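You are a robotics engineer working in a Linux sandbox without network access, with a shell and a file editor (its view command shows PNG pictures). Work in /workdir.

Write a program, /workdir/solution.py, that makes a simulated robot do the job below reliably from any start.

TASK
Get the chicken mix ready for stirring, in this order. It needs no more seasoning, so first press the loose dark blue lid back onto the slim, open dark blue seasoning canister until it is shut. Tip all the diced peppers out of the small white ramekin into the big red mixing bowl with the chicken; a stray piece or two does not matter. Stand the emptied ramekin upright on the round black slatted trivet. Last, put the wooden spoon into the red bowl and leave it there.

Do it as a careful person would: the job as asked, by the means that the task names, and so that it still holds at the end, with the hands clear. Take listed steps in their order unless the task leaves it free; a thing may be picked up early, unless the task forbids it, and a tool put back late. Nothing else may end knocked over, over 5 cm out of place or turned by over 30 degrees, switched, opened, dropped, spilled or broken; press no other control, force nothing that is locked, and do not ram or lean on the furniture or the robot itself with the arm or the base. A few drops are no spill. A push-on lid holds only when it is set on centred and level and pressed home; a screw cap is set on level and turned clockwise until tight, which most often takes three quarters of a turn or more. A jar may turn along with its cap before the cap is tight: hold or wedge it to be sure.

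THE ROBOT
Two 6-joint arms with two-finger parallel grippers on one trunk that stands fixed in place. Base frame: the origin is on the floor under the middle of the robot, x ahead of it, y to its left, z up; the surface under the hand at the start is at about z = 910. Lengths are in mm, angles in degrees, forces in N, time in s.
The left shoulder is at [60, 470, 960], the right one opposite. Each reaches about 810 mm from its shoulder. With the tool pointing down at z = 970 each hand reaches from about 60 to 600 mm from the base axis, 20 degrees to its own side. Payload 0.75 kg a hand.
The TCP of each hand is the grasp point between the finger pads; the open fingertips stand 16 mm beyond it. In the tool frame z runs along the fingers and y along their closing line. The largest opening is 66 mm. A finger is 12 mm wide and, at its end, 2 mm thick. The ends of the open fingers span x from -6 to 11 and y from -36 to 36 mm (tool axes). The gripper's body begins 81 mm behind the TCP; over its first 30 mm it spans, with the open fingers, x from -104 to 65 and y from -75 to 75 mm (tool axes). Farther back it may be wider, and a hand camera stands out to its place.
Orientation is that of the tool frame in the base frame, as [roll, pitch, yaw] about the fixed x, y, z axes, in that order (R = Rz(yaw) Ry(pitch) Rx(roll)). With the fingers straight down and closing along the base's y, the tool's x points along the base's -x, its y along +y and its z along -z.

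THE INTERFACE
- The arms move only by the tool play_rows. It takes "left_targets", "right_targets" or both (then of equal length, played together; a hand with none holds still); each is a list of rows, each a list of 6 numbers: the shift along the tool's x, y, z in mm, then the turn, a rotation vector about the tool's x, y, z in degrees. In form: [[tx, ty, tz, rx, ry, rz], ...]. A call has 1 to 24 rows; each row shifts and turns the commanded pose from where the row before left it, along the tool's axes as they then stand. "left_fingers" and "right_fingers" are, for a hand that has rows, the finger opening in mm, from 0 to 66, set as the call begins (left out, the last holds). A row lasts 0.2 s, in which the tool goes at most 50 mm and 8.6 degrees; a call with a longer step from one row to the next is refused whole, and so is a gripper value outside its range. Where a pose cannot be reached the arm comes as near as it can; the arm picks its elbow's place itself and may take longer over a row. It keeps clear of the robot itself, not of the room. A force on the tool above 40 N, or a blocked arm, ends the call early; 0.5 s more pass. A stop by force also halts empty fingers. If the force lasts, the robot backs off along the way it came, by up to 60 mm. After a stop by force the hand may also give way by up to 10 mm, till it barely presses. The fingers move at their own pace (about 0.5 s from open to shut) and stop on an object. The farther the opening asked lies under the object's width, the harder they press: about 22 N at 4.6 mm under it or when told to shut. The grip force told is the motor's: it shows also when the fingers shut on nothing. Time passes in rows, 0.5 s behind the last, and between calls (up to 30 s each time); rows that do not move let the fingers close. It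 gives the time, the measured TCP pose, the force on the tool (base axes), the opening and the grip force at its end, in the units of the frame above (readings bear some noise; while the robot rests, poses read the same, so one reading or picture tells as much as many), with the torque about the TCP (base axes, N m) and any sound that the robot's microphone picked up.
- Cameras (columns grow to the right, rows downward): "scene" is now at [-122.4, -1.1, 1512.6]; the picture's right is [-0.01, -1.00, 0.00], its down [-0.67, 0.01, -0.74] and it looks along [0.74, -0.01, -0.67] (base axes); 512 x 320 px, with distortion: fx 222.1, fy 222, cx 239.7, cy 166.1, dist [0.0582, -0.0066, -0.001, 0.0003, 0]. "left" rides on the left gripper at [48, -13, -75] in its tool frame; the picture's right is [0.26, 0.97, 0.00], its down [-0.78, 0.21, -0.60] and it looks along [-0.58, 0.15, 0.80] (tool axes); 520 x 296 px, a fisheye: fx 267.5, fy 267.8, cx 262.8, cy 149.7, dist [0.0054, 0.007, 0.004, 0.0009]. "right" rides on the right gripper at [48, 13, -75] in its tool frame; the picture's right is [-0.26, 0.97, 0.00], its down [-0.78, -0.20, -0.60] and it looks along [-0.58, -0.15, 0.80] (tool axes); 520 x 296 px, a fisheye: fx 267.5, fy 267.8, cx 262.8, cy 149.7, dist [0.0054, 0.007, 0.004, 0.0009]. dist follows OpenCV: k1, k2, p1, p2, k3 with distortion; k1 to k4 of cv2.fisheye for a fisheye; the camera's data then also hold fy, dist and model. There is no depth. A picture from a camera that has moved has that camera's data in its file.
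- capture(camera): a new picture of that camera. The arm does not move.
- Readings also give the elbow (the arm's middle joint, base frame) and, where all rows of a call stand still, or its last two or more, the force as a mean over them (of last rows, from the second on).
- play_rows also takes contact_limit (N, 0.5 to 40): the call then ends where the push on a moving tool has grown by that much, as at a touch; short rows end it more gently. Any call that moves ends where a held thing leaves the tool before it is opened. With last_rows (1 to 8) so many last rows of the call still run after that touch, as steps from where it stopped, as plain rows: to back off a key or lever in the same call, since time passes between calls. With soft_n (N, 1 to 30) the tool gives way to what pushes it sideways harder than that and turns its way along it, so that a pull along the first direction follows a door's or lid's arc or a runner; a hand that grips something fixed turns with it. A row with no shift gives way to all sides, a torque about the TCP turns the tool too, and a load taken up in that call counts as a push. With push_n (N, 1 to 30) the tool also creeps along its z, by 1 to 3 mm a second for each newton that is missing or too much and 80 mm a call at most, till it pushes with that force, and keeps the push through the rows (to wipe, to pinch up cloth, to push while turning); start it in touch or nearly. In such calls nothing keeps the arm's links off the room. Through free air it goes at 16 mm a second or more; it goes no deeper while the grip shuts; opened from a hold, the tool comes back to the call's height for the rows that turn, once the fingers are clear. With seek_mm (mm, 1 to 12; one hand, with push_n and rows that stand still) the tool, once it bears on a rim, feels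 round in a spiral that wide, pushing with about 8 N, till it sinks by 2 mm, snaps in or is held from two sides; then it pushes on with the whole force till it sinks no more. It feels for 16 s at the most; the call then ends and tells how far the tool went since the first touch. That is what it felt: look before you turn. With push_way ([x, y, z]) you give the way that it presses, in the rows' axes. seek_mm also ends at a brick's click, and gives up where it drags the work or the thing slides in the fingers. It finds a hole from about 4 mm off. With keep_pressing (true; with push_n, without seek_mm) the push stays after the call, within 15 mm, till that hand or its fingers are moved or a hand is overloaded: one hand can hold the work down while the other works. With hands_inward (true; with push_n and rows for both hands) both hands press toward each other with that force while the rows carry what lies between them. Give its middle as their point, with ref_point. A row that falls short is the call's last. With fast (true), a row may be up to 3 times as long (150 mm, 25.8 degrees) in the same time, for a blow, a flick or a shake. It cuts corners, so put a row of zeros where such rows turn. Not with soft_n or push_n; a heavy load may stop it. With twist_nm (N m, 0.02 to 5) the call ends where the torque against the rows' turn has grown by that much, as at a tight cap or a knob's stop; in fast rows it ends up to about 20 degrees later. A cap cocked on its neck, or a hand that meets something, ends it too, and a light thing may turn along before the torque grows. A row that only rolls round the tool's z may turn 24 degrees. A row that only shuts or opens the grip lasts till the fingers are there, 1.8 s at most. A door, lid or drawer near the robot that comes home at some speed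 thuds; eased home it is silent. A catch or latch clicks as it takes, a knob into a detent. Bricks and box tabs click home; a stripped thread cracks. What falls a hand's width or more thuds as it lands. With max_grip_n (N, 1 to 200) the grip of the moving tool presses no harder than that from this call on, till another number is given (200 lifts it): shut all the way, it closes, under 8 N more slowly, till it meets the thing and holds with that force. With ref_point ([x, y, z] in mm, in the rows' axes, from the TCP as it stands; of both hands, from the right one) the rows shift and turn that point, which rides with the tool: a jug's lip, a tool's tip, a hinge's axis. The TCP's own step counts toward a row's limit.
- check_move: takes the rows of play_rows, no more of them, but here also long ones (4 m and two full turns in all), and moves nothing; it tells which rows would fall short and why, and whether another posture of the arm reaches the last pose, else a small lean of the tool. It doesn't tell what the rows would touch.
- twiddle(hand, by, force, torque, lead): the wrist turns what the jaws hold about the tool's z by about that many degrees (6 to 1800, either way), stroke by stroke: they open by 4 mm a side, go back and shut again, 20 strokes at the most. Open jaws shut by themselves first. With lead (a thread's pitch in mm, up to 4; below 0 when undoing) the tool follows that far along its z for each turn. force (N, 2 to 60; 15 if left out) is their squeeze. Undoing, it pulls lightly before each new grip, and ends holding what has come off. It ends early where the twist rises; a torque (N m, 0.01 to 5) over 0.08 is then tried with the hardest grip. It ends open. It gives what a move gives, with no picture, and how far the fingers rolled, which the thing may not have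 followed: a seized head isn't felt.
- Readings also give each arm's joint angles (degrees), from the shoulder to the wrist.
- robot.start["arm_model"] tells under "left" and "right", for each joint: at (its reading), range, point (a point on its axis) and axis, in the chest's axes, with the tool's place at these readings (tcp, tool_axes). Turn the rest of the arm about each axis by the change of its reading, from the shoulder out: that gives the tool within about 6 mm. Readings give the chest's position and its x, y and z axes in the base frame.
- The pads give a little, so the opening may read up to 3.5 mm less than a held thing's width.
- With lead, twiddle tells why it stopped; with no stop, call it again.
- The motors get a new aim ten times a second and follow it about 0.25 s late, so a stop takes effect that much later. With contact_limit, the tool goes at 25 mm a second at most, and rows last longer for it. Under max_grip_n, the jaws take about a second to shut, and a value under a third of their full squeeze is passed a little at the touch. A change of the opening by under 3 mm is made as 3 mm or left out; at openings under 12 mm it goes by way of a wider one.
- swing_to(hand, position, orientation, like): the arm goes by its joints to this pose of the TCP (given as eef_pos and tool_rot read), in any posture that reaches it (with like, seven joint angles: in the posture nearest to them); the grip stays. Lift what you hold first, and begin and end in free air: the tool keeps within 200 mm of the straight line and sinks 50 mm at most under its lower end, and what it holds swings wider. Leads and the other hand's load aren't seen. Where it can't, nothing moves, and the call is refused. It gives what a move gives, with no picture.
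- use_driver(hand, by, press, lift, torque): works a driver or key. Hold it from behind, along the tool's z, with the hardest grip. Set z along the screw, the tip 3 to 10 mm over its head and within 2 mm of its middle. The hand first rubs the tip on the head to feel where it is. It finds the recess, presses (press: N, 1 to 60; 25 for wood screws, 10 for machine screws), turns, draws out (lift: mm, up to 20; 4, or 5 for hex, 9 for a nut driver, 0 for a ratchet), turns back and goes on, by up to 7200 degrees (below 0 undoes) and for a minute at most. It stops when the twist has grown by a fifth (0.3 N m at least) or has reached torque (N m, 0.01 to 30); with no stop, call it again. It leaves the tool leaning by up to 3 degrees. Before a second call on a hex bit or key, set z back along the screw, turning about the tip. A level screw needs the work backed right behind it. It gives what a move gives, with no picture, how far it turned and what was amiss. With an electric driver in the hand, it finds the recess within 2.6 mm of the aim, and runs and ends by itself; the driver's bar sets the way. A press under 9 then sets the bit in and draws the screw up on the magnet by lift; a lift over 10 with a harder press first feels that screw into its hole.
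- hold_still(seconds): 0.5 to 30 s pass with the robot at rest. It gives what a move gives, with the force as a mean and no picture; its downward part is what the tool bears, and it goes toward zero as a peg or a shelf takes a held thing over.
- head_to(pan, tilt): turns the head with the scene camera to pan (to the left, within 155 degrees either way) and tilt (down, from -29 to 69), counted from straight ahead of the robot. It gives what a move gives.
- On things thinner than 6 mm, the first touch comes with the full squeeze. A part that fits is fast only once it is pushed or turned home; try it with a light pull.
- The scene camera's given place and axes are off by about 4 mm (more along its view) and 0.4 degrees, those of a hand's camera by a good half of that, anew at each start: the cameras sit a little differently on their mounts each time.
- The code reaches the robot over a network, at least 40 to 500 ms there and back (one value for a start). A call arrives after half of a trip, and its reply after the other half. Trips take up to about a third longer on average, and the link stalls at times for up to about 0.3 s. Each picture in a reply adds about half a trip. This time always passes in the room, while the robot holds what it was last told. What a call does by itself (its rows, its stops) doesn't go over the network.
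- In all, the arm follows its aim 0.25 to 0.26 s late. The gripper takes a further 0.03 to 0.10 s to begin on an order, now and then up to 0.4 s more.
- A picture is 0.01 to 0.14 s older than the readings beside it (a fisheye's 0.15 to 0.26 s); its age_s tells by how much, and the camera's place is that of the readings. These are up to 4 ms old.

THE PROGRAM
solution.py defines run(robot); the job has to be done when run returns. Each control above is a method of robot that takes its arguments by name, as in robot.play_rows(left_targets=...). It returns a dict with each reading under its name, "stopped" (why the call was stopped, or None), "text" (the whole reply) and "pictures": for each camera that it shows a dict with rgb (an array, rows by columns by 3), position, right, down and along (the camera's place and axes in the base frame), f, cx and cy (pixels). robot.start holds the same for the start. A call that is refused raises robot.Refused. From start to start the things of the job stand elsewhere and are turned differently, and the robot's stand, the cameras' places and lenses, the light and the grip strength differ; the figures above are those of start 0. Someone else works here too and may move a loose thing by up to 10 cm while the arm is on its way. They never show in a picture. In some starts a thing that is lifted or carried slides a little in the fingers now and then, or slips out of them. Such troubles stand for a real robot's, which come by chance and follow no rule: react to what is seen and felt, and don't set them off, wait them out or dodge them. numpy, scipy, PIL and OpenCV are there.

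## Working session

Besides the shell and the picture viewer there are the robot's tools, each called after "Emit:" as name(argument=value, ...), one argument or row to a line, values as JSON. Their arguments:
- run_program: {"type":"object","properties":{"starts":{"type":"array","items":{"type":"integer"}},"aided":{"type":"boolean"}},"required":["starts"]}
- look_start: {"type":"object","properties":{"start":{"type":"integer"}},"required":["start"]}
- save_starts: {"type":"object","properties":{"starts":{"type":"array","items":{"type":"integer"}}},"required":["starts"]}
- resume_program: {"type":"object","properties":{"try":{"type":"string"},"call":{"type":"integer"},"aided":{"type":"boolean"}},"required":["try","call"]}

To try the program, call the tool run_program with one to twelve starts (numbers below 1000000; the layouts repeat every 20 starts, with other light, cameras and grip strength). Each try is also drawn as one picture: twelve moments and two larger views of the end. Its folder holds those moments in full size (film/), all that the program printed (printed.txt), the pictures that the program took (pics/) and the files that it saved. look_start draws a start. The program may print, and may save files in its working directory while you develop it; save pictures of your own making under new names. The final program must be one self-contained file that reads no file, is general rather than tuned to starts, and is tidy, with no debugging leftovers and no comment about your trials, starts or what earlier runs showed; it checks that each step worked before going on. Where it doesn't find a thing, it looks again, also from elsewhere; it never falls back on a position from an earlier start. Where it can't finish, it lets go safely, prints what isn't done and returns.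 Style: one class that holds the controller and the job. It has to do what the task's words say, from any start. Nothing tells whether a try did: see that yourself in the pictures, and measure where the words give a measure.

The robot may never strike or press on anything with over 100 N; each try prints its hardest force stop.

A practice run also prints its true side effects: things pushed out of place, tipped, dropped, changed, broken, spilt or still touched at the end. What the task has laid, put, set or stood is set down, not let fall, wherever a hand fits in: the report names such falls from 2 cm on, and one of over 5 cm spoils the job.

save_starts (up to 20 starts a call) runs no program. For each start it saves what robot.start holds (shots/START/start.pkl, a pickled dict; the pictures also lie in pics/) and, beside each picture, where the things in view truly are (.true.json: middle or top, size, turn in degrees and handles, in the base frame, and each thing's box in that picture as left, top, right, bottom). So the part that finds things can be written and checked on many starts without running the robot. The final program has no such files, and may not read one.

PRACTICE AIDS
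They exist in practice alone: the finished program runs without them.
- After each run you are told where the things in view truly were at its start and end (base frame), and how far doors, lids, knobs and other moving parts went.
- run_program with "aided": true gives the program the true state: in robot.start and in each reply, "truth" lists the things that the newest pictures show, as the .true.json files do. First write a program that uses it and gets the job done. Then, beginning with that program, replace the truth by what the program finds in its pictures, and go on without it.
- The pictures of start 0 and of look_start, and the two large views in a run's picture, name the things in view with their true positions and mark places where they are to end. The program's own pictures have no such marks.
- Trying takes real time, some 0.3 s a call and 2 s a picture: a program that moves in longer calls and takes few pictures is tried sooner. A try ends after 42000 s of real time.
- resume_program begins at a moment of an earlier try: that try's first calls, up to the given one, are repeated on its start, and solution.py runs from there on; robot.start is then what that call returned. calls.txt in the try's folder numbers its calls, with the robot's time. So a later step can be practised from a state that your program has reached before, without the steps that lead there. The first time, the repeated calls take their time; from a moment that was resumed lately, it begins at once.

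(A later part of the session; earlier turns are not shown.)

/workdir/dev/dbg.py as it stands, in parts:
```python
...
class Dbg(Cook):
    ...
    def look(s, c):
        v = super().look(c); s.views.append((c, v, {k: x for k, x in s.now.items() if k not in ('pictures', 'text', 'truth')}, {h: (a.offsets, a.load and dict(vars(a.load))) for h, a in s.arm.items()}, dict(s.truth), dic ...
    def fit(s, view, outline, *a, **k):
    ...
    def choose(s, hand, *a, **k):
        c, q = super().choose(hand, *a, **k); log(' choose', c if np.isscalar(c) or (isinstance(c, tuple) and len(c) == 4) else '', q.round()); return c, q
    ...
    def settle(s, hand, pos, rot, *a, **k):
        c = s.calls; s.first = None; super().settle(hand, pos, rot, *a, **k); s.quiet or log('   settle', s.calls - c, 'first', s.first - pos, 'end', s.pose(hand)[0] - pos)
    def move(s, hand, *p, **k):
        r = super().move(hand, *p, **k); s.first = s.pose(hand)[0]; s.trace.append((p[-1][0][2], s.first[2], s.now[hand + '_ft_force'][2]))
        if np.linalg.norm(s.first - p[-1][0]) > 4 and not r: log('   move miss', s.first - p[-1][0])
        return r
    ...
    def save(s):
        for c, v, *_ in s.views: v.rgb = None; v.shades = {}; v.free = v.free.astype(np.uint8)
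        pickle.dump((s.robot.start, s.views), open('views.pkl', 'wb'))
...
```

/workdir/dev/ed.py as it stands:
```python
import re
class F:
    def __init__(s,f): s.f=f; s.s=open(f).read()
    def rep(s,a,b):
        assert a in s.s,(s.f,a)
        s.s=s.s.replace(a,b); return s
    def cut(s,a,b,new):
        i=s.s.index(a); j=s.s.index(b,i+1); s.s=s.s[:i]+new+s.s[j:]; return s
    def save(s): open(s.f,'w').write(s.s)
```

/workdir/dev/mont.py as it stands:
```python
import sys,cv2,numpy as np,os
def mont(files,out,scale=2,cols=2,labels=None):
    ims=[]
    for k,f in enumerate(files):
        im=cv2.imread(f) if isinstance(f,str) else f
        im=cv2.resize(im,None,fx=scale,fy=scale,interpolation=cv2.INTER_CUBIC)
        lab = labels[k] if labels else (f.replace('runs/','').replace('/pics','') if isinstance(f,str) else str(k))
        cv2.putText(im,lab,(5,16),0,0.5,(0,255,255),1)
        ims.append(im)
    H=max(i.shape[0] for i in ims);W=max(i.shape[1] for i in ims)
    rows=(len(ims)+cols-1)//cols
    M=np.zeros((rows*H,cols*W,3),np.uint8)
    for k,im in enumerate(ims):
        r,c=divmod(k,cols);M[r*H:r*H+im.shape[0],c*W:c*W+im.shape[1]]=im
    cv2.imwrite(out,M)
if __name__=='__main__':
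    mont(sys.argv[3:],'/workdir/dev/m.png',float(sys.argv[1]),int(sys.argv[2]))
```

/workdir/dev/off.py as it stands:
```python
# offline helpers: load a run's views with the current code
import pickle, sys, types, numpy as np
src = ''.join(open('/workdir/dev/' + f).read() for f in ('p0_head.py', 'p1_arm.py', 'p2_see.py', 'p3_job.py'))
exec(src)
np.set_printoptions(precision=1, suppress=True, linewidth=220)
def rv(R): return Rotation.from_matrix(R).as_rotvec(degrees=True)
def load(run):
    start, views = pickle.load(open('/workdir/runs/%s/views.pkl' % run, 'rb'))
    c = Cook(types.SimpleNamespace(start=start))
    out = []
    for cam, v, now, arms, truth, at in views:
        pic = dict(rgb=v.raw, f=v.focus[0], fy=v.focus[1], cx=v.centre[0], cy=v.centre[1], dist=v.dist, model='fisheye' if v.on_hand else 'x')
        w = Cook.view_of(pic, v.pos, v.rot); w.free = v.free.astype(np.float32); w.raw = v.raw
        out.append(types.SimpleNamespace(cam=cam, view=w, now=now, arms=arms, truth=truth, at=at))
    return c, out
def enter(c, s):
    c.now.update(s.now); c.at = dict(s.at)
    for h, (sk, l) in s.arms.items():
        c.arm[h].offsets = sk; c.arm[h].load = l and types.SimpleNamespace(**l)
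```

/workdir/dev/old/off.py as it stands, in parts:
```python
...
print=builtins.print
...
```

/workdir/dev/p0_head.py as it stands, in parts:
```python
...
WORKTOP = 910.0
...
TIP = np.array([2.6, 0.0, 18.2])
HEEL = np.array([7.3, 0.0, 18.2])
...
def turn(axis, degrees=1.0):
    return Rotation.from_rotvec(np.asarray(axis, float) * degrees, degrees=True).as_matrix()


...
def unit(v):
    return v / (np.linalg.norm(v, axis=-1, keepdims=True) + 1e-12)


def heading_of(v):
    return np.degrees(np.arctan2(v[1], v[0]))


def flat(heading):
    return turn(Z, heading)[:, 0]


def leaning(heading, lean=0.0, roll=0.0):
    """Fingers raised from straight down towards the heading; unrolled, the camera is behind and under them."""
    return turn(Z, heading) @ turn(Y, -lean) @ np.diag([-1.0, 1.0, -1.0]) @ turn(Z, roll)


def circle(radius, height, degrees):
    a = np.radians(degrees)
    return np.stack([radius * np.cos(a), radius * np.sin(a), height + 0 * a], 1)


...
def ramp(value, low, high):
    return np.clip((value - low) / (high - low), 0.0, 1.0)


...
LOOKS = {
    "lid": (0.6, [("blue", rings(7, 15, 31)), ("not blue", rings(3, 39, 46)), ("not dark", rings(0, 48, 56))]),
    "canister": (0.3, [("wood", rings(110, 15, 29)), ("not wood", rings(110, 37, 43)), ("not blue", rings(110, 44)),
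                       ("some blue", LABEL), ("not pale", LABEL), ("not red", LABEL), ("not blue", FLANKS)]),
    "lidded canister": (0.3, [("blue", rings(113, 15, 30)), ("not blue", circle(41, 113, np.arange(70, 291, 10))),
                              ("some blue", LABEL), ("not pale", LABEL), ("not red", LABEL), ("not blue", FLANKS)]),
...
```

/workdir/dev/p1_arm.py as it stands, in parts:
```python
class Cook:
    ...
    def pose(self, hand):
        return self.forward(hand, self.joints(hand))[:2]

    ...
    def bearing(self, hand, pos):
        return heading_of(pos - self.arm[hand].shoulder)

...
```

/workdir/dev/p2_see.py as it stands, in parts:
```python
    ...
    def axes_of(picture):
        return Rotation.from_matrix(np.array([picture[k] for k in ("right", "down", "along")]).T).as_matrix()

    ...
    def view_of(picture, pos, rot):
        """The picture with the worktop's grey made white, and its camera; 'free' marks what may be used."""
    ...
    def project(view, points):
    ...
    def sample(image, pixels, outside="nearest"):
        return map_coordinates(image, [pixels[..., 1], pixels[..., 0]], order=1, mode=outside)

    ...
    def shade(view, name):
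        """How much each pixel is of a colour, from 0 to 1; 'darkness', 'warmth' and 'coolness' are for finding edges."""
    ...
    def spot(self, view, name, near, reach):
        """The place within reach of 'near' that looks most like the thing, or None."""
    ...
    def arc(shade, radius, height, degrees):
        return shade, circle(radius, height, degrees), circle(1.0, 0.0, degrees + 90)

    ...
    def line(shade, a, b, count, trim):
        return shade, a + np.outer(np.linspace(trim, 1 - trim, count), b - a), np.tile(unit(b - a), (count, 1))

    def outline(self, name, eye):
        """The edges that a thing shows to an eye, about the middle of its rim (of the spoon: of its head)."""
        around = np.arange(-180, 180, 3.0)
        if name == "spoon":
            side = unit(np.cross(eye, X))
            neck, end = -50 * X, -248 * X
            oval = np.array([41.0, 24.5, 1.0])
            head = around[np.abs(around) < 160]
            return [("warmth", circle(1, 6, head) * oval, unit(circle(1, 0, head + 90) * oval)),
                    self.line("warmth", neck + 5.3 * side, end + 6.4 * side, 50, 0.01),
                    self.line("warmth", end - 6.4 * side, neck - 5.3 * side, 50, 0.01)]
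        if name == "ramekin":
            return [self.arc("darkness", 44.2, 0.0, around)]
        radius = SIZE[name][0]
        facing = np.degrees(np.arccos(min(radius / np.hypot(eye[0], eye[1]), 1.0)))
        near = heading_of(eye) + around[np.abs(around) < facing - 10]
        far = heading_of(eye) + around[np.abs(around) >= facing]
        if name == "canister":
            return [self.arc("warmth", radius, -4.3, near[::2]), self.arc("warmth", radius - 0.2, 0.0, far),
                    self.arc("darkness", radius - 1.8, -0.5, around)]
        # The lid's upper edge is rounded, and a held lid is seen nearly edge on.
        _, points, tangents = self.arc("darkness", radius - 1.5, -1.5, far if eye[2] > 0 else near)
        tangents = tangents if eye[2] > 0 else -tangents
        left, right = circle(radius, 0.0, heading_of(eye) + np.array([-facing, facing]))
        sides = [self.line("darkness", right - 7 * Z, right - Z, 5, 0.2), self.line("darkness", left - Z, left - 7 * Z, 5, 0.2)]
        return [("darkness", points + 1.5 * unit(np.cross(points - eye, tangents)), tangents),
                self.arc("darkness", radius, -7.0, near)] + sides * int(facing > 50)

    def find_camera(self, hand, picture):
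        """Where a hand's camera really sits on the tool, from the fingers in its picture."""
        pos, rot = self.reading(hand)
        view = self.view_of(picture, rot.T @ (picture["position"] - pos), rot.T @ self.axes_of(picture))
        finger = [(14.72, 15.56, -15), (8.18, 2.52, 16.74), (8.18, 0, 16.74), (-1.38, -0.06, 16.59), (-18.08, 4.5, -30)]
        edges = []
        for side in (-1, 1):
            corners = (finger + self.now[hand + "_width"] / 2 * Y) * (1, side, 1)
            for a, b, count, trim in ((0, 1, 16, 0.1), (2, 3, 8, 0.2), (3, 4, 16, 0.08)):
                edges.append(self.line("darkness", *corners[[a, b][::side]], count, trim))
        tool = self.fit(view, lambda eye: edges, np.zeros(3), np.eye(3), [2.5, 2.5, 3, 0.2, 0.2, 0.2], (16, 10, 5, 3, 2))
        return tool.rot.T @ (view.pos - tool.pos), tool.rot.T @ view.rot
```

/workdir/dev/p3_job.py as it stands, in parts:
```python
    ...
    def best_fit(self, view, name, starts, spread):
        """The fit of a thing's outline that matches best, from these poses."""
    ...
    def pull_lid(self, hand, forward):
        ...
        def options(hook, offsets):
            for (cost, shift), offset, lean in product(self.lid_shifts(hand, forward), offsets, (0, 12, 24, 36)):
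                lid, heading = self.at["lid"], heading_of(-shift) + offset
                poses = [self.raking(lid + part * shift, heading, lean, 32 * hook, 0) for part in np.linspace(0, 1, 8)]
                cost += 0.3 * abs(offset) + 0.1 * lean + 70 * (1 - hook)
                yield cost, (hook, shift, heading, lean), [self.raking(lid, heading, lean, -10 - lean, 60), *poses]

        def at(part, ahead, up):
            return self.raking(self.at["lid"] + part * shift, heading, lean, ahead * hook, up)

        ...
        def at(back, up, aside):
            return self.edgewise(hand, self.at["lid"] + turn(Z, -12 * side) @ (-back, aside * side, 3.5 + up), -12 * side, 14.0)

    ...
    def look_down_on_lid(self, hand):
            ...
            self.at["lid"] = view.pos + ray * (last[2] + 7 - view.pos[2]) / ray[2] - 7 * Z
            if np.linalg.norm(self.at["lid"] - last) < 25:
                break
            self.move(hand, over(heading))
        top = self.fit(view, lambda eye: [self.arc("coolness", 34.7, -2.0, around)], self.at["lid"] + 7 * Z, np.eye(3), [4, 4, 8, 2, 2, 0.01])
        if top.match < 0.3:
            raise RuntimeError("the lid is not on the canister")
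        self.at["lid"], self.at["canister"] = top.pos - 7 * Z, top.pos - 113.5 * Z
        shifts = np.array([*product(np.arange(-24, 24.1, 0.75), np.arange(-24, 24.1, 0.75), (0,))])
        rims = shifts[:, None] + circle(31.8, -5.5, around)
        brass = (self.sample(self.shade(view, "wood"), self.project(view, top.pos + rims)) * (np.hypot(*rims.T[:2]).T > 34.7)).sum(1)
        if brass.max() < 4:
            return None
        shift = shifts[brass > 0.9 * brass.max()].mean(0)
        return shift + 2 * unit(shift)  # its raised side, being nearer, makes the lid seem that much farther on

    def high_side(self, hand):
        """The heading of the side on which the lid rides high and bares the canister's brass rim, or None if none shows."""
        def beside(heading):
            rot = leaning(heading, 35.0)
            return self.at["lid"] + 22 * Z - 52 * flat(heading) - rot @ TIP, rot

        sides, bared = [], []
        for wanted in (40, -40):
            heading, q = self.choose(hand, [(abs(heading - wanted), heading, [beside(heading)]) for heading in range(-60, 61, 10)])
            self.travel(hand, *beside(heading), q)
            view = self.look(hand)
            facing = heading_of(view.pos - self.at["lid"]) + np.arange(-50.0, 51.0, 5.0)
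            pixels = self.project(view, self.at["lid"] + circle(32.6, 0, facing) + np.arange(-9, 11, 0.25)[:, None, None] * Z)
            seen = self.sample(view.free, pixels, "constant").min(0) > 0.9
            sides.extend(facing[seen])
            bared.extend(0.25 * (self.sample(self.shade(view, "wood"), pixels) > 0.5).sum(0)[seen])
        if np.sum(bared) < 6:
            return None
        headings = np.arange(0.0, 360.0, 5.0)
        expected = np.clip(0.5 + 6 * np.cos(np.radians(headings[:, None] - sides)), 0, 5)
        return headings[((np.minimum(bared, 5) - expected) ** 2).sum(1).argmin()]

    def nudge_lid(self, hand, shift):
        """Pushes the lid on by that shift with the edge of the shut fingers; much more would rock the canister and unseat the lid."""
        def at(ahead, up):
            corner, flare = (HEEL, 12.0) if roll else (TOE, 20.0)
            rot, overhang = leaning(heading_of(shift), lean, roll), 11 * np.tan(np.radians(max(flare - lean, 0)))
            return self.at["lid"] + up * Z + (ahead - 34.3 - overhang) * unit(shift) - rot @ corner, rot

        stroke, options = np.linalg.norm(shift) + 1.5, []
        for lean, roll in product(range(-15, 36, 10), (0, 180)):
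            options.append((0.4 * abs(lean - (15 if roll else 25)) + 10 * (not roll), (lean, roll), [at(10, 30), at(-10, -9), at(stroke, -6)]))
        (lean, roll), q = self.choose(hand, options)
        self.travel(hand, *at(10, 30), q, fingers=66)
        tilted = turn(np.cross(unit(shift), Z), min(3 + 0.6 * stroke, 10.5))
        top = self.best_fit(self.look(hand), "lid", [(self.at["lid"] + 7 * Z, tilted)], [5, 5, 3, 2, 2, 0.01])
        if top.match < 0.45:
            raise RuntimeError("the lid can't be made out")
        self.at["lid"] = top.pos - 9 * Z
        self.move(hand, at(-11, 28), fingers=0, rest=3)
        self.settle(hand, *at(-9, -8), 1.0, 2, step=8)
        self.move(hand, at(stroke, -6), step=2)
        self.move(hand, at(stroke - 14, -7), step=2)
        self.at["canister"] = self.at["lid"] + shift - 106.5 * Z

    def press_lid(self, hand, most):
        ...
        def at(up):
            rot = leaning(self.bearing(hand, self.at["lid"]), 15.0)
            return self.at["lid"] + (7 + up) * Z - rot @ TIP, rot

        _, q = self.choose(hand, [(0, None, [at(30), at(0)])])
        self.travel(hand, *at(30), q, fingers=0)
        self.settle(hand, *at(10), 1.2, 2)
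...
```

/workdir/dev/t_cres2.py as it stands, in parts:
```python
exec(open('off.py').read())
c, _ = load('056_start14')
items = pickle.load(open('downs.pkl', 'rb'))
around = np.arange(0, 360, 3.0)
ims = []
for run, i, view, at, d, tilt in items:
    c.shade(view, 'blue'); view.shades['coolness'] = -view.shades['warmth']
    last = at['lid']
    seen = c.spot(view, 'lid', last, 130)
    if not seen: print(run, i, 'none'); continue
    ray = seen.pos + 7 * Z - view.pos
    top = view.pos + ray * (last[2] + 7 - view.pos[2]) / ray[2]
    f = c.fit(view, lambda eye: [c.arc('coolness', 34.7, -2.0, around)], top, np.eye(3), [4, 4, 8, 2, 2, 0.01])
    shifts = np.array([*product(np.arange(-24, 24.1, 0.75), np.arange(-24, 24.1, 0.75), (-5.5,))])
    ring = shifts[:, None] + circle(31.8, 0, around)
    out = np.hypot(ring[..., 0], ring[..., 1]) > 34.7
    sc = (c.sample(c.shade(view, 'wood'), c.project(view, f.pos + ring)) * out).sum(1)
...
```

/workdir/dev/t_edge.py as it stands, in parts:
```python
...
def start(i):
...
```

```bash
cd /workdir; for s in 26 17 18; do echo "== $s"; ls runs/060_start$s | tr '\n' ' ' | cut -c1-200; echo; tail -4 runs/060_start$s/log.txt | cut -c1-200; done; echo; grep -n "" runs/060_start15/log.txt | sed -n '/LID nudge v18/,/PRINT could/p' | cut -c1-190; free -m; df -h /workdir | tail -1; du -sh runs
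```

```text
== 26
d02_lid.jpg d05_lid.jpg d08_lid.jpg d09_lid.jpg d10_lid.jpg d11_held.jpg d12_canister.jpg d12_held.jpg d13_canister.jpg d13_held.jpg d15_letgo.jpg d16_down.jpg d17_nudge.jpg d18_down.jpg d22_ramekin.j

 moved bowl False [0.4 0.7 0. ] score 0.70
 load v45 spoon [-84.8  -0.4  -6.1] tilt [  0.3 -19.4] at [ 382.3  -85.  1037.5] w 9.9 g 32.9 match 0.44/10 | true spoon [384.0, 3.0, 1084.0] tilt 24 yaw -92.0 
   move miss [0.7 0.4 4.7]
 lower 13 calls, end [  0.1  -0.  -12.3] 18/-2.1/-5 14/-1.3/4 10/-2.1/6 7/-2.4/3 4/-1.8/-4 1/-1.6/1 -2/1.1/4 -5/0.8/3 -8/1.9/4 -11/-0.3/6 -14/2.4/8 -17/4.7/10 -13/0.3/-6
== 17
d02_lid.jpg d05_lid.jpg d08_lid.jpg d09_lid.jpg d10_lid.jpg d11_held.jpg d12_canister.jpg d12_held.jpg d13_canister.jpg d13_held.jpg d15_letgo.jpg d16_down.jpg d17_nudge.jpg d18_down.jpg d22_ramekin.j

 load v45 spoon [-82.1  -1.6  18.9] tilt [  0.5 -20.6] at [ 434.9 -131.9 1038.8] w 9.9 g 32.8 match 0.72/10 | true spoon [433.0, -37.0, 1083.0] tilt 25 yaw -90.0 
   move miss [2.3 0.3 4.1]
 lower 12 calls, end [ 2.9  0.5 -8.9] 18/-0.7/6 14/-1.4/4 10/0.7/5 7/0.0/7 4/1.0/5 1/0.8/3 -2/0.3/5 -5/-0.7/6 -8/-0.3/4 -11/2.6/8 -14/4.1/12 -10/1.3/1
 grip 28     c174 t=226 pos [ 443.9  -53.6 1017.7] lead [-1.5  0.7  2.2] F [-4.1 -2.8 -3.9] w 27.8 g 0.1 q [ 45  22  72   8  56 135]
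== 18
d02_lid.jpg d05_lid.jpg d08_lid.jpg d09_lid.jpg d10_lid.jpg d11_held.jpg d12_canister.jpg d12_held.jpg d13_canister.jpg d13_held.jpg d15_letgo.jpg d16_down.jpg d17_nudge.jpg d18_down.jpg d22_ramekin.j

 load v41 spoon [ 80.9   0.2 -32.7] tilt [0.7 0.4] at [ 538.7 -453.7  945. ] w 9.9 g 33.5 match 0.40/10 | true spoon [536.0, -344.0, 944.0] tilt 3 yaw -89.0 
 load v42 spoon [ 80.9   0.2 -32.7] tilt [0.9 0.4] at [ 516.5 -454.  1065.2] w 9.9 g 32.8 match 0.27/10 | true spoon [514.0, -344.0, 1064.0] tilt 6 yaw -89.0 
 moved bowl False [ 0.  -0.1  0. ] score 0.85
 choose  [  0.  20.  64.  30.  96. -87.]

42:LID nudge v18 err [-2.9 -9.2 -3.5] match 0.93
43: choose 227.0227365207041 [ 30.  15.  67.   6.  77. 163.]
44: travel      c71 t=101 pos [ 484.4 -195.8 1088.3] lead [-7.6 11.2  7.7] F [1.9 1.  7.3] w 66.0 g 0.1 q [ 30  15  67   6  77 163]
45:LID down v19 c72 shift None err [  9.2 -11.   -2.4] match 0.94 score 1.00 lid-can -6,-1,57 t8 high 9 can 501,-180
46: choose 40 [ 28.  -1.  99.   9.  48. -16.]
47: travel      c75 t=106 pos [ 458.3 -231.5 1055.6] lead [-7.5  6.7 20.6] F [14.   8.3  3.9] w 66.0 g 0.0 q [ 28  -1  99   9  48 -16]
48: choose -30 [ 51.  22.  67. -35.  85.  82.]
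49: travel      c79 t=112 pos [ 451.5 -161.5 1054. ] lead [-10.    7.4  -5.3] F [1.9 2.5 6.8] w 66.0 g 0.1 q [ 51  22  67 -35  86  82]
50:LID high None
51: choose  [32. 24. 56.  0. 85. -0.]
52: travel      c83 t=116 pos [ 502.  -194.5 1070.4] lead [-5.6 13.9 11.2] F [-17.2 -10.3  -7.7] w 0.0 g 21.8 q [32 24 56  0 86  0]
53: press 9     c87 t=121 pos [ 501.9 -193.5 1042. ] lead [-11.5  10.2 -10.4] F [ 7.1  6.  18. ] w 0.0 g 22.2 q [32 23 63  0 79  0]
54: press 15    c88 t=122 pos [ 500.6 -194.2 1041.9] lead [-12.2   9.6 -19.9] F [10.1  5.6 25.3] w 0.0 g 22.3 q [32 23 63  0 79  0]
55:   STOP 89 play_rows stopped in row 5 (right hand): the force on the tool passed its limit at 40 N (the reading
56:PRINT could not shut the canister: stopped in row 5 (right hand): the force on the tool passed its limit at 40 N (the readings are from after the stop); the commanded pose is now the meas
               total        used        free      shared  buff/cache   available
Mem:            3984         280        3789          13          79        3704
Swap:              0           0           0
/dev/vda        252G  6.1G   76G   8% /
4.4G	runs
```

```bash
cd /workdir/dev; cat > t_show.py <<'EOF'
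import sys, pickle, cv2, numpy as np
run=sys.argv[1]; start, views = pickle.load(open('/workdir/runs/%s/views.pkl' % run, 'rb'))
ims=[]
for i in map(int, sys.argv[2:]):
    im=cv2.resize(views[i][1].raw[:,:,::-1],(624,355),interpolation=cv2.INTER_CUBIC); cv2.putText(im,'v%d'%i,(5,18),0,0.6,(0,255,255),1); ims.append(im)
if len(ims)%2: ims.append(ims[0]*0)
cv2.imwrite('m.png',np.vstack([np.hstack(ims[k:k+2]) for k in range(0,len(ims),2)]))
EOF
python3 t_show.py 060_start15 18 19 20 21
```

```text
(no output)
```

View /workdir/dev/m.png

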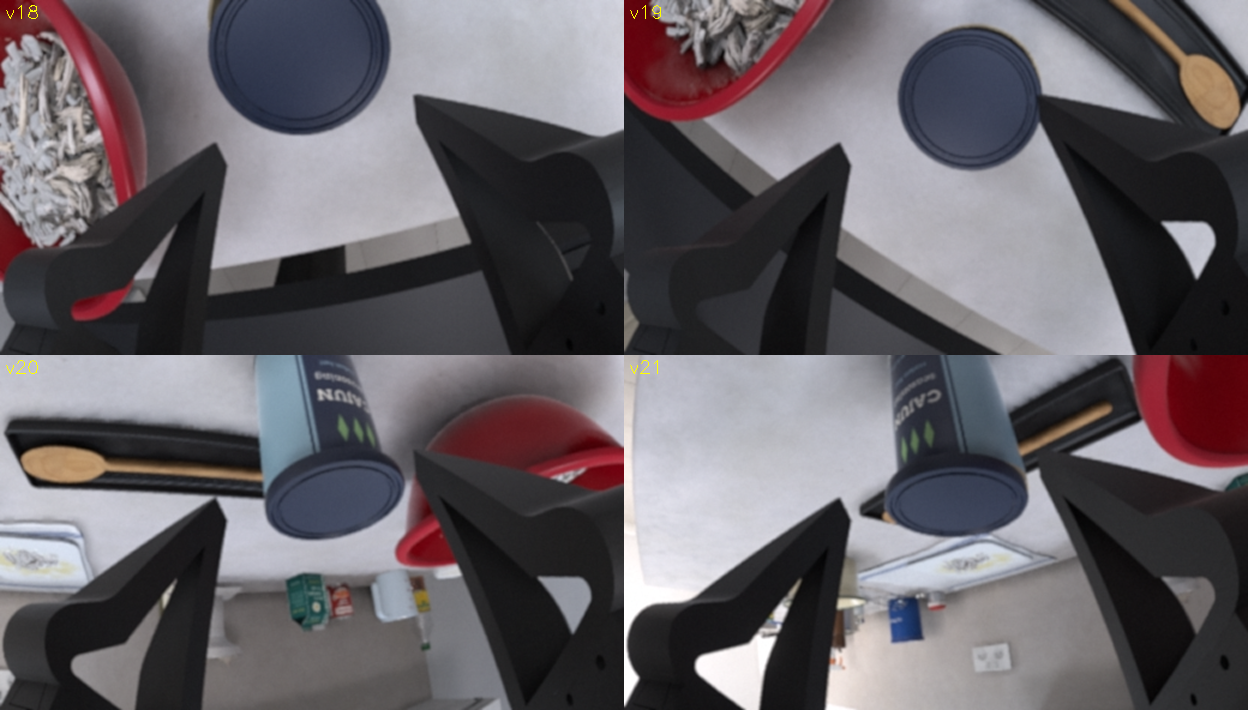

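```bash
cd /workdir/dev; python3 - <<'EOF'
from ed import *
F('dbg.py').rep('''        v = super().look(c); s.views.append(''','''        for _, old, *_ in s.views[-3:-2]: old.rgb = None; old.shades = {}; old.free = old.free.astype(np.uint8)
        v = super().look(c); s.views.append(''').save()
s=open('t_cres2.py').read()
a=s.index("    shifts = np.array"); b=s.index("        sc=val.sum(1)")
s=s[:a]+'''    shifts = np.vstack([circle(r, 0, np.arange(0, 360, 4.0)) for r in np.arange(2, 21, 0.7)])
    res=[]
    on, beyond = (c.sample(c.shade(view, 'warmth'), c.project(view, f.pos + shifts[:, None] + circle(r, -5.5, around))) for r in (31.8, 35))
    for val in (ramp(on - np.maximum(beyond, 0), 0.03, 0.18), ramp(on, 0.03, 0.18)):
'''+s[b:].replace("max(r[0] for r in res)>1","res[0][0]>2").replace(",'tilt',t)",")").replace("if n<10 or res[0][0]<20","if n<10 or res[0][0]<30 or np.linalg.norm(res[0][1]+d)>2")
open('t_cres2.py','w').write(s)
EOF
python3 t_cres2.py 2>&1 | cut -c1-150
```

```text
052_start1 16 [-2.  1.] t 5 0.1 [7.6 1.2] | 7.8 [-0.7 22.2]
052_start1 19 [ 2. -1.] t 5 0.1 [  2.6 -20.6] | 8.8 [-3.  22.1]
052_start1 24 [ 2. -1.] t 5 0.1 [ 0.8 22.9] | 9.6 [-4.7 21.6]
056_start10 26 [-2. -1.] t 5 0.0 [-11.3   5. ] | 2.8 [-4.6 22.1]
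055_start3 20 [-3. -0.] t 5 0.2 [ 4.8 -8.3] | 8.9 [-6.4 21.1]
056_start22 17 [-4. -0.] t 6 0.0 [  3.2 -18.4] | 8.0 [-4.1 21.4]
056_start22 20 [4. 3.] t 7 16.9 [5.  5.6] | 19.4 [4.8 5.7]
060_start20 18 [-1.  5.] t 7 24.1 [-1.3  7.4] | 24.3 [-1.3  7.4]
060_start15 19 [6. 1.] t 8 28.5 [7.4 0.8] | 28.5 [7.4 0.8]
056_start20 17 [-5. -4.] t 8 35.1 [-6.6 -4.8] | 35.1 [-6.6 -4.8]
056_start12 26 [-6. -3.] t 8 39.7 [-7.6 -4. ] | 40.2 [-7.6 -4. ]
056_start18 17 [-3. -6.] t 8 37.7 [-3.9 -7.6] | 38.2 [-3.9 -7.6]
056_start17 16 [ 9. -2.] t 9 46.4 [10.7 -2.7] | 46.4 [10.6 -2.5]
060_start22 16 [11.  2.] t 9 49.2 [13.5  2.3] | 51.3 [13.3  1.9]
056_start18 16 [11. -3.] t 10 51.8 [13.1 -3.7] | 52.0 [12.9 -3.7]
052_start0 15 [12. -2.] t 10 51.4 [14.3 -2.5] | 51.9 [14.2 -2.7]
056_start10 25 [12. -2.] t 9 54.3 [14.2 -2.7] | 54.6 [14.2 -3. ]
055_start3 19 [12. -3.] t 9 53.0 [14.1 -3.5] | 54.3 [13.8 -3.3]
056_start12 25 [13. -2.] t 10 44.1 [14.9 -2.9] | 44.5 [14.6 -2.9]
059_start14 17 [14. -2.] t 11 55.1 [17.  -1.9] | 56.0 [16.6 -1.5]
060_start15 17 [15. -0.] t 10 47.6 [17.1 -0.7] | 47.6 [16.9 -0.9]
060_start20 16 [15. -2.] t 11 50.1 [17.2 -2.1] | 50.3 [17.2 -2.3]
055_start15 18 [16. -1.] t 11 49.4 [18.3 -1.3] | 49.6 [17.9 -1.1]
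055_start16 18 [18. -1.] t 11 49.5 [19.9 -1.9] | 50.1 [19.4 -1.5]
seated 24 max tilt est 1.2497467235582767
```

```bash
cd /workdir/dev; python3 - <<'EOF'
from ed import *
f=F('p3_job.py')
f.cut('''        shifts = np.array([*product(np.arange(-24''','''    def high_side(self''','''        shifts = np.vstack([circle(radius, 0.0, around) for radius in np.arange(2, 23, 0.7)])
        rim, beyond = (self.sample(self.shade(view, "warmth"), self.project(view, top.pos + shifts[:, None] + circle(radius, -5.5, around)))
                       for radius in (31.8, 35.0))
        brass = ramp(rim - np.maximum(beyond, 0), 0.03, 0.18).sum(1)
        return shifts[brass > 0.9 * brass.max()].mean(0) if brass.max() > 7 else None

''')
f.rep('''for wanted in (40, -40):''','''for wanted in (80, -50):''').rep('''[beside(heading)]) for heading in range(-60, 61, 10)])''','''[beside(heading)]) for heading in range(-90, 91, 10)])''')
f.rep('''np.linalg.norm(shift) + 1.5, []''','''np.linalg.norm(shift) + 2.0, []''')
f.rep('''        self.move(hand, at(stroke, -6), step=2)
''','''        self.settle(hand, *at(stroke, -6), 1.2, 1, step=2)
''')
f.rep('''            rot = leaning(self.bearing(hand, self.at["lid"]), 15.0)
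            return self.at["lid"] + (7 + up) * Z - rot @ TIP, rot

        _, q = self.choose(hand, [(0, None, [at(30), at(0)])])
''','''            rot = leaning(self.bearing(hand, self.at["lid"]), lean)
            return self.at["lid"] + (8 + up) * Z - rot @ HEEL, rot

        options = []
        for lean in (15, 25, 35):
            options.append((0.2 * lean, lean, [at(30), at(0)]))
        lean, q = self.choose(hand, options)
''')
f.rep('''offsets, (0, 12, 24, 36)):''','''offsets, range(0, 49, 12)):''')
f.save()
EOF
grep -h "spoon \[" ../runs/060_start*/log.txt | grep -E "^ load" | sed 's/tilt \[.*\] at.* match/match/' | cut -c1-120 | head -24; ls ../runs/060_start18/*held*; python3 mont.py 0.6 2 ../runs/060_start18/d41_held.jpg ../runs/060_start18/d40_spoon.jpg $(ls ../runs/060_start26/*held* | tail -1) $(ls ../runs/060_start17/*held* | tail -1)
```

```text
 load v41 spoon [ 77.9   2.  -39.9] match 0.63/10 | true spoon [538.0, -345.0, 945.0] tilt 1 yaw -89.0 
 load v42 spoon [ 78.3   1.2 -38.3] match 0.63/10 | true spoon [514.0, -345.0, 1069.0] tilt 1 yaw -89.0 
 load v45 spoon [ 78.2   1.3 -37.1] match 0.53/10 | true spoon [392.0, 41.0, 1090.0] tilt 25 yaw -88.0 
 load v41 spoon [-82.3  -1.  -10.9] match 0.45/10 | true spoon [536.0, -343.0, 946.0] tilt 3 yaw -88.0 
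 load v42 spoon [-82.3  -1.  -10.9] match 0.48/10 | true spoon [501.0, -346.0, 1072.0] tilt 4 yaw -88.0 
 load v45 spoon [-81.5   0.6 -10.9] match 0.53/10 | true spoon [378.0, 16.0, 1089.0] tilt 25 yaw -90.0 
 load v49 spoon [ 75.2   3.8 -38.1] match 0.60/10 | true spoon [640.0, -245.0, 944.0] tilt 2 yaw -90.0 
 load v50 spoon [ 76.    3.7 -37. ] match 0.67/10 | true spoon [591.0, -256.0, 1064.0] tilt 2 yaw -89.0 
 load v53 spoon [ 71.1   3.  -46.2] match 0.60/10 | true spoon [537.0, -7.0, 1072.0] tilt 26 yaw -145.0 
 load v41 spoon [-84.7  -2.3  19.5] match 0.79/10 | true spoon [588.0, -393.0, 937.0] tilt 1 yaw -89.0 
 load v42 spoon [-83.8  -1.8  19.2] match 0.80/10 | true spoon [564.0, -397.0, 1058.0] tilt 1 yaw -89.0 
 load v45 spoon [-82.1  -1.6  18.9] match 0.72/10 | true spoon [433.0, -37.0, 1083.0] tilt 25 yaw -90.0 
 load v41 spoon [ 80.9   0.2 -32.7] match 0.40/10 | true spoon [536.0, -344.0, 944.0] tilt 3 yaw -89.0 
 load v42 spoon [ 80.9   0.2 -32.7] match 0.27/10 | true spoon [514.0, -344.0, 1064.0] tilt 6 yaw -89.0 
 load v45 spoon [-83.6  -1.8 -10.3] match 0.45/10 | true spoon [534.0, -345.0, 944.0] tilt 2 yaw -88.0 
 load v46 spoon [-83.6  -1.8 -10.3] match 0.47/10 | true spoon [500.0, -348.0, 1069.0] tilt 3 yaw -88.0 
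 load v49 spoon [-83.6  -1.8 -10.3] match 0.47/10 | true spoon [378.0, 18.0, 1091.0] tilt 25 yaw -90.0 
 load v41 spoon [ 75.4   2.4 -39.2] match 0.81/10 | true spoon [537.0, -245.0, 943.0] tilt 4 yaw -89.0 
 load v42 spoon [ 75.    1.9 -37.5] match 0.89/10 | true spoon [506.0, -251.0, 1066.0] tilt 4 yaw -89.0 
 load v45 spoon [ 74.1   2.2 -36.9] match 0.81/10 | true spoon [402.0, 119.0, 1088.0] tilt 26 yaw -103.0 
 load v41 spoon [-84.8  -0.4  -6.1] match 0.37/10 | true spoon [538.0, -346.0, 944.0] tilt 2 yaw -88.0 
 load v42 spoon [-84.8  -0.4  -6.1] match 0.40/10 | true spoon [495.0, -350.0, 1067.0] tilt 2 yaw -88.0 
 load v45 spoon [-84.8  -0.4  -6.1] match 0.44/10 | true spoon [384.0, 3.0, 1084.0] tilt 24 yaw -92.0 
../runs/060_start18/d11_held.jpg
../runs/060_start18/d12_held.jpg
../runs/060_start18/d13_held.jpg
../runs/060_start18/d24_held.jpg
../runs/060_start18/d27_held.jpg
../runs/060_start18/d28_held.jpg
../runs/060_start18/d29_held.jpg
../runs/060_start18/d30_held.jpg
../runs/060_start18/d33_held.jpg
../runs/060_start18/d41_held.jpg
../runs/060_start18/d42_held.jpg
```

View /workdir/dev/m.png

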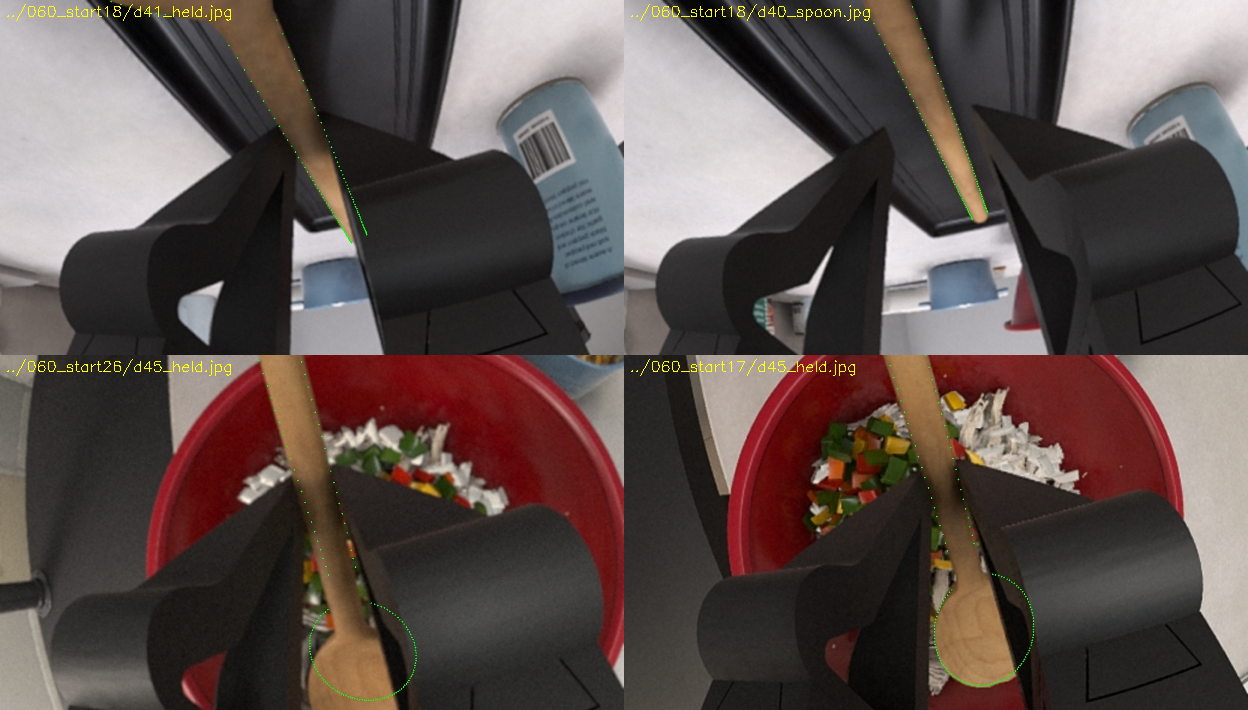

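```bash
cd /workdir; sed -n '/sight v50/,/LETGO lid \[263/p' runs/056_start20/log.txt | cut -c1-230; python3 dev/mont.py 0.6 2 runs/056_start20/d52_lid.jpg runs/056_start20/d53_held.jpg runs/056_start20/d54_held.jpg runs/056_start20/d11_held.jpg
```

```text
 sight v50 lid [ 230.8 -199.7  910.3] err [ 0.8  0.3 -0.2] off [-0.1  0.3 -0.2 -2.1  0.8 -0.6] score 0.45 match 0.97/1
 upside down True
 sight v51 lid [ 230.7 -200.   909.5] err [ 0.7 -0.  -1. ] off [-0.1  0.3 -0.2 -2.1  0.8 -0.7] score 0.66 match 0.98/1
 sight v52 lid [ 230.8 -200.2  909.9] err [ 0.8 -0.2 -0.6] off [-0.1  0.3 -0.2 -2.1  0.8 -0.7] score 0.00 match 0.95/1
 grip 0      c335 t=554 pos [ 191.9 -187.7  917.9] lead [-2.9 -4.2  4.5] F [-1.7  7.8 -2.3] w 5.9 g 23.0 q [ 100   21  126  -64   90 -121]
 load v53 lid [-4.3  3.2 41. ] tilt [13.7 -4.6] at [ 275.7 -201.   965.9] w 5.9 g 22.8 match 0.96/7 | true lid [274.0, -200.0, 972.0] tilt 163 yaw 129.0 canister [401.0, -282.0, 965.0] tilt 0 yaw -88.0
 choose  [  93.   23.  127.  -78.   99. -120.]
 load v54 lid [-4.3  3.2 41. ] tilt [0.7 0.3] at [ 379.4 -277.6 1083.2] w 5.6 g 23.0 match 0.41/10 | true lid [380.0, -276.0, 1076.0] tilt 5 yaw -153.0 canister [401.0, -282.0, 965.0] tilt 0 yaw -88.0
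PRINT could not shut the canister: the lid hangs askew in the fingers
   move miss [ 29.  -16.6  -2. ]
   move miss [ 32.9 -73.7  95.2]
   move miss [ 32.1 -77.1 102.5]
   TEXT 349 ['heard: thud']
 grip 46     c349 t=594 pos [ 224.  -264.9 1021.3] lead [ -36.4   76.8 -106. ] F [1.9 1.1 1. ] w 45.8 g 0.1 q [ 94   1 133 -66 102 174]
   TEXT 350 ['heard: thud']
   move miss [ 55.7  24.8 106.1]
LETGO lid [263.0, -273.0, 1025.0] tilt 122 yaw 150.0 -> lid [263.0, -273.0, 1025.0] tilt 122 yaw 150.0
```

View /workdir/dev/m.png

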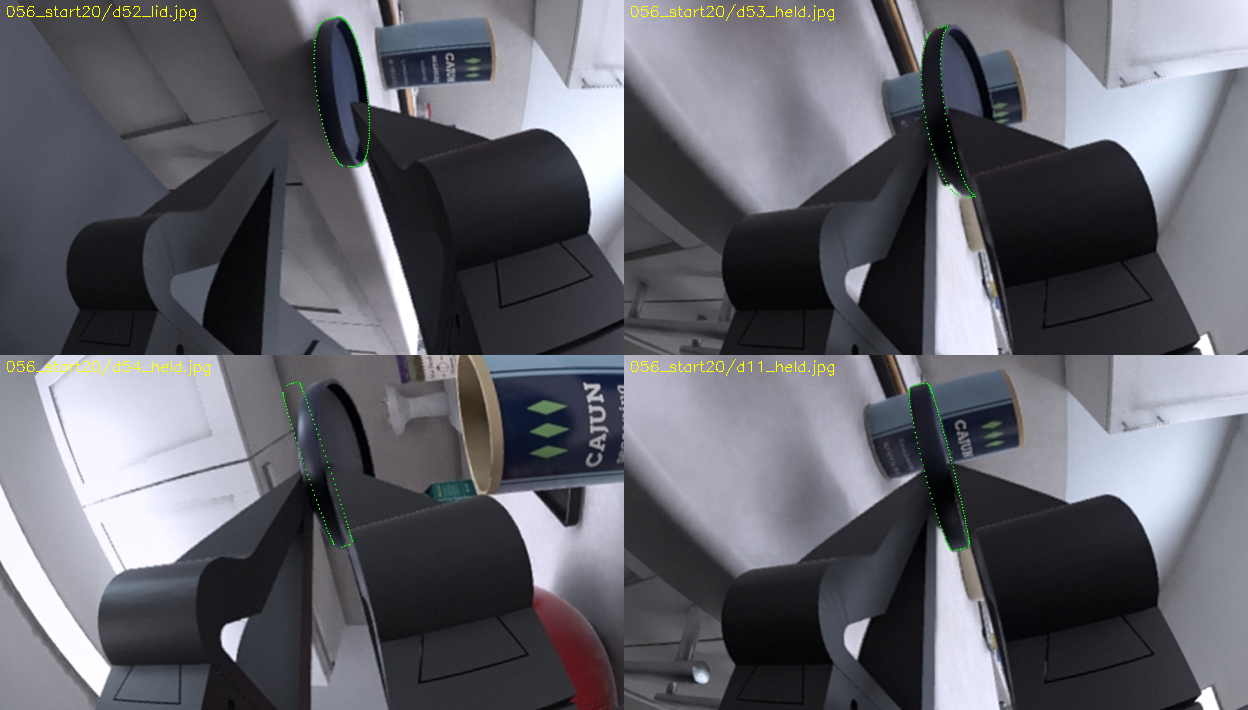

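```bash
cd /workdir/dev; python3 - <<'EOF'
from ed import *
f=F('p2_see.py')
f.cut('''        # The lid's upper edge is rounded''','''    def find_camera''','''        # The lid's upper edge is rounded, and a held lid is seen nearly edge on or from beneath.
        _, points, tangents = self.arc("darkness", radius - 1.5, -1.5, far if eye[2] > 0 else near)
        tangents = tangents if eye[2] > 0 else -tangents
        _, lower, along = self.arc("darkness", radius, -7.0, near if eye[2] > -7 else far)
        left, right = circle(radius, 0.0, heading_of(eye) + np.array([-facing, facing]))
        sides = [self.line("darkness", right - 7 * Z, right - Z, 5, 0.2), self.line("darkness", left - Z, left - 7 * Z, 5, 0.2)]
        return [("darkness", points + 1.5 * unit(np.cross(points - eye, tangents)), tangents),
                ("darkness", lower, along if eye[2] > -7 else -along)] + sides * int(facing > 50)

''').save()
EOF
cat > t_heldlid.py <<'EOF'
exec(open('off.py').read())
import glob, os
for d in sorted(glob.glob('/workdir/runs/05[56]_start*')):
    if not os.path.exists(d+'/views.pkl'): continue
    c,V=load(os.path.basename(d)); out=[]
    for f in sorted(glob.glob(d+'/d*_held.jpg')):
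        i=int(os.path.basename(f)[1:].split('_')[0]); s=V[i]
        if not s.arms['right'][1] or s.arms['right'][1]['name']!='lid': continue
        enter(c,s); l=c.arm['right'].load; pos,rot=c.pose('right')
        swings = sorted({(x * 8, 0, 0) for x in range(-2, 3)}, key=np.linalg.norm)
        starts = [(pos + rot @ (TIP + turn(w) @ (l.pos - TIP)), rot @ turn(w) @ l.rot) for w in swings]
        g = c.best_fit(s.view, 'lid', starts, [3.]*5+[0.01])
        out.append('%.2f:%d/%d'%(g.match, np.degrees(np.arccos(g.rot[2,2])), s.truth['canister lid']['tilt'])); s.view.shades={}
    print(os.path.basename(d), *out)
EOF
python3 t_heldlid.py
cat > t_false.py <<'EOF'
exec(open('off.py').read())
import glob, os, json
TN = {'lid': 'canister lid', 'canister': 'seasoning canister', 'ramekin': 'ramekin', 'bowl': 'mixing bowl', 'trivet': 'trivet', 'spoon': 'wooden spoon'}
keep={k:v[0] for k,v in LOOKS.items()}
for k in LOOKS: LOOKS[k]=(0.0,LOOKS[k][1])
R={k:[] for k in TN}
c,_=load('056_start14')
for n in range(0,60,1):
    st=pickle.load(open('/workdir/shots/%d/start.pkl'%n,'rb')); p=st['pictures']['scene']
    T=json.load(open(glob.glob('/workdir/shots/%d/**/*scene*.true.json'%n,recursive=True)[0])); T=T if isinstance(T,list) else next(v for v in T.values() if isinstance(v,list))
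    T={t['name']:t for t in T}
    v=c.view_of(p,np.array(p['position']),c.axes_of(p))
    for k,t in TN.items():
        if t not in T: continue
        at=np.array(T[t]['centre'],float)*(1,1,0)+WORKTOP*Z
        if k=='spoon': at=at+108.5*flat(T[t]['yaw'])
        f=c.spot(v,k,at,28); best=0
        for x,y in product((200,400,600,800),(-600,-400,-200,0,200,400,600)):
            if n%3: break
            g=c.spot(v,k,np.array([x,y,WORKTOP]),100)
            if g and np.linalg.norm(g.pos-at)>(45 if k!='spoon' else 270) and g.score>best: best=g.score; where=g.pos[:2]
        R[k].append((f.score,best,*(where if best else (0,0))))
for k,r in R.items():
    r=np.array(r); w=r[np.argsort(-r[:,1])[:3]]
    print(k,'thr',keep[k],'true min %.2f p10 %.2f med %.2f'%(r[:,0].min(),*np.percentile(r[:,0],[10,50])),'| false',*['%.2f@%d,%d'%tuple(x[1:]) for x in w])
EOF
time python3 t_false.py
```

```text
055_start15 0.84:1/2 0.72:15/1 0.78:12/4 0.97:9/2 0.71:0/1
055_start16 0.78:1/2 0.94:12/2 0.71:16/1 0.92:10/4 0.75:0/4
055_start3 0.63:1/1 0.47:14/1 0.66:8/1 0.76:0/0
055_start4 0.88:0/1 0.79:11/1 0.75:9/0 0.74:4/3
055_start5 0.84:5/2 0.77:12/4 0.63:8/1 0.79:0/0
055_start6 0.64:18/16 0.00:0/18 0.30:15/19 0.63:6/6
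055_start7 0.35:7/38 0.26:9/41 0.20:15/29 0.69:14/14 0.24:13/12 0.73:9/9 1.00:3/4
055_start9 0.80:1/1 0.77:13/4 0.69:8/1 0.75:0/1
056_start10 0.33:3/28 0.97:0/1 0.75:11/0 0.32:18/1
056_start12 0.31:2/34 0.86:5/1 0.70:12/4 0.51:19/0
056_start13 0.89:1/1 0.72:13/1 0.46:19/1
056_start14 0.76:0/0 0.30:18/2 0.46:18/1
056_start17 0.92:0/1 0.83:11/1 0.56:9/1
056_start18 0.84:2/2 0.70:14/1 0.87:8/4
056_start20 0.58:0/1 0.51:15/1 0.60:8/3 0.90:163/163 0.75:6/5
056_start22 0.79:9/1 0.78:13/3 0.81:13/0
056_start26 0.74:1/1 0.74:12/1 0.40:16/1 0.31:7/36 0.82:0/0 0.50:16/0 0.40:16/1
lid thr 0.6 true min 0.83 p10 0.88 med 0.92 | false 0.58@408,-284 0.58@522,-179 0.58@461,-277
canister thr 0.3 true min 0.53 p10 0.59 med 0.62 | false 0.42@576,70 0.39@534,114 0.39@549,61
ramekin thr 0.2 true min 0.35 p10 0.49 med 0.70 | false 0.32@615,-659 0.23@627,-689 0.17@608,106
bowl thr 0.35 true min 0.70 p10 0.75 med 0.83 | false 0.32@474,90 0.30@369,98 0.29@523,-144
trivet thr 0.65 true min 0.79 p10 0.84 med 0.90 | false 0.57@435,687 0.54@403,672 0.53@371,676
spoon thr 0.2 true min 0.29 p10 0.33 med 0.36 | false 0.27@657,-679 0.26@677,-692 0.20@400,230
real	3m24.133s
user	3m12.841s
sys	0m11.038s
```

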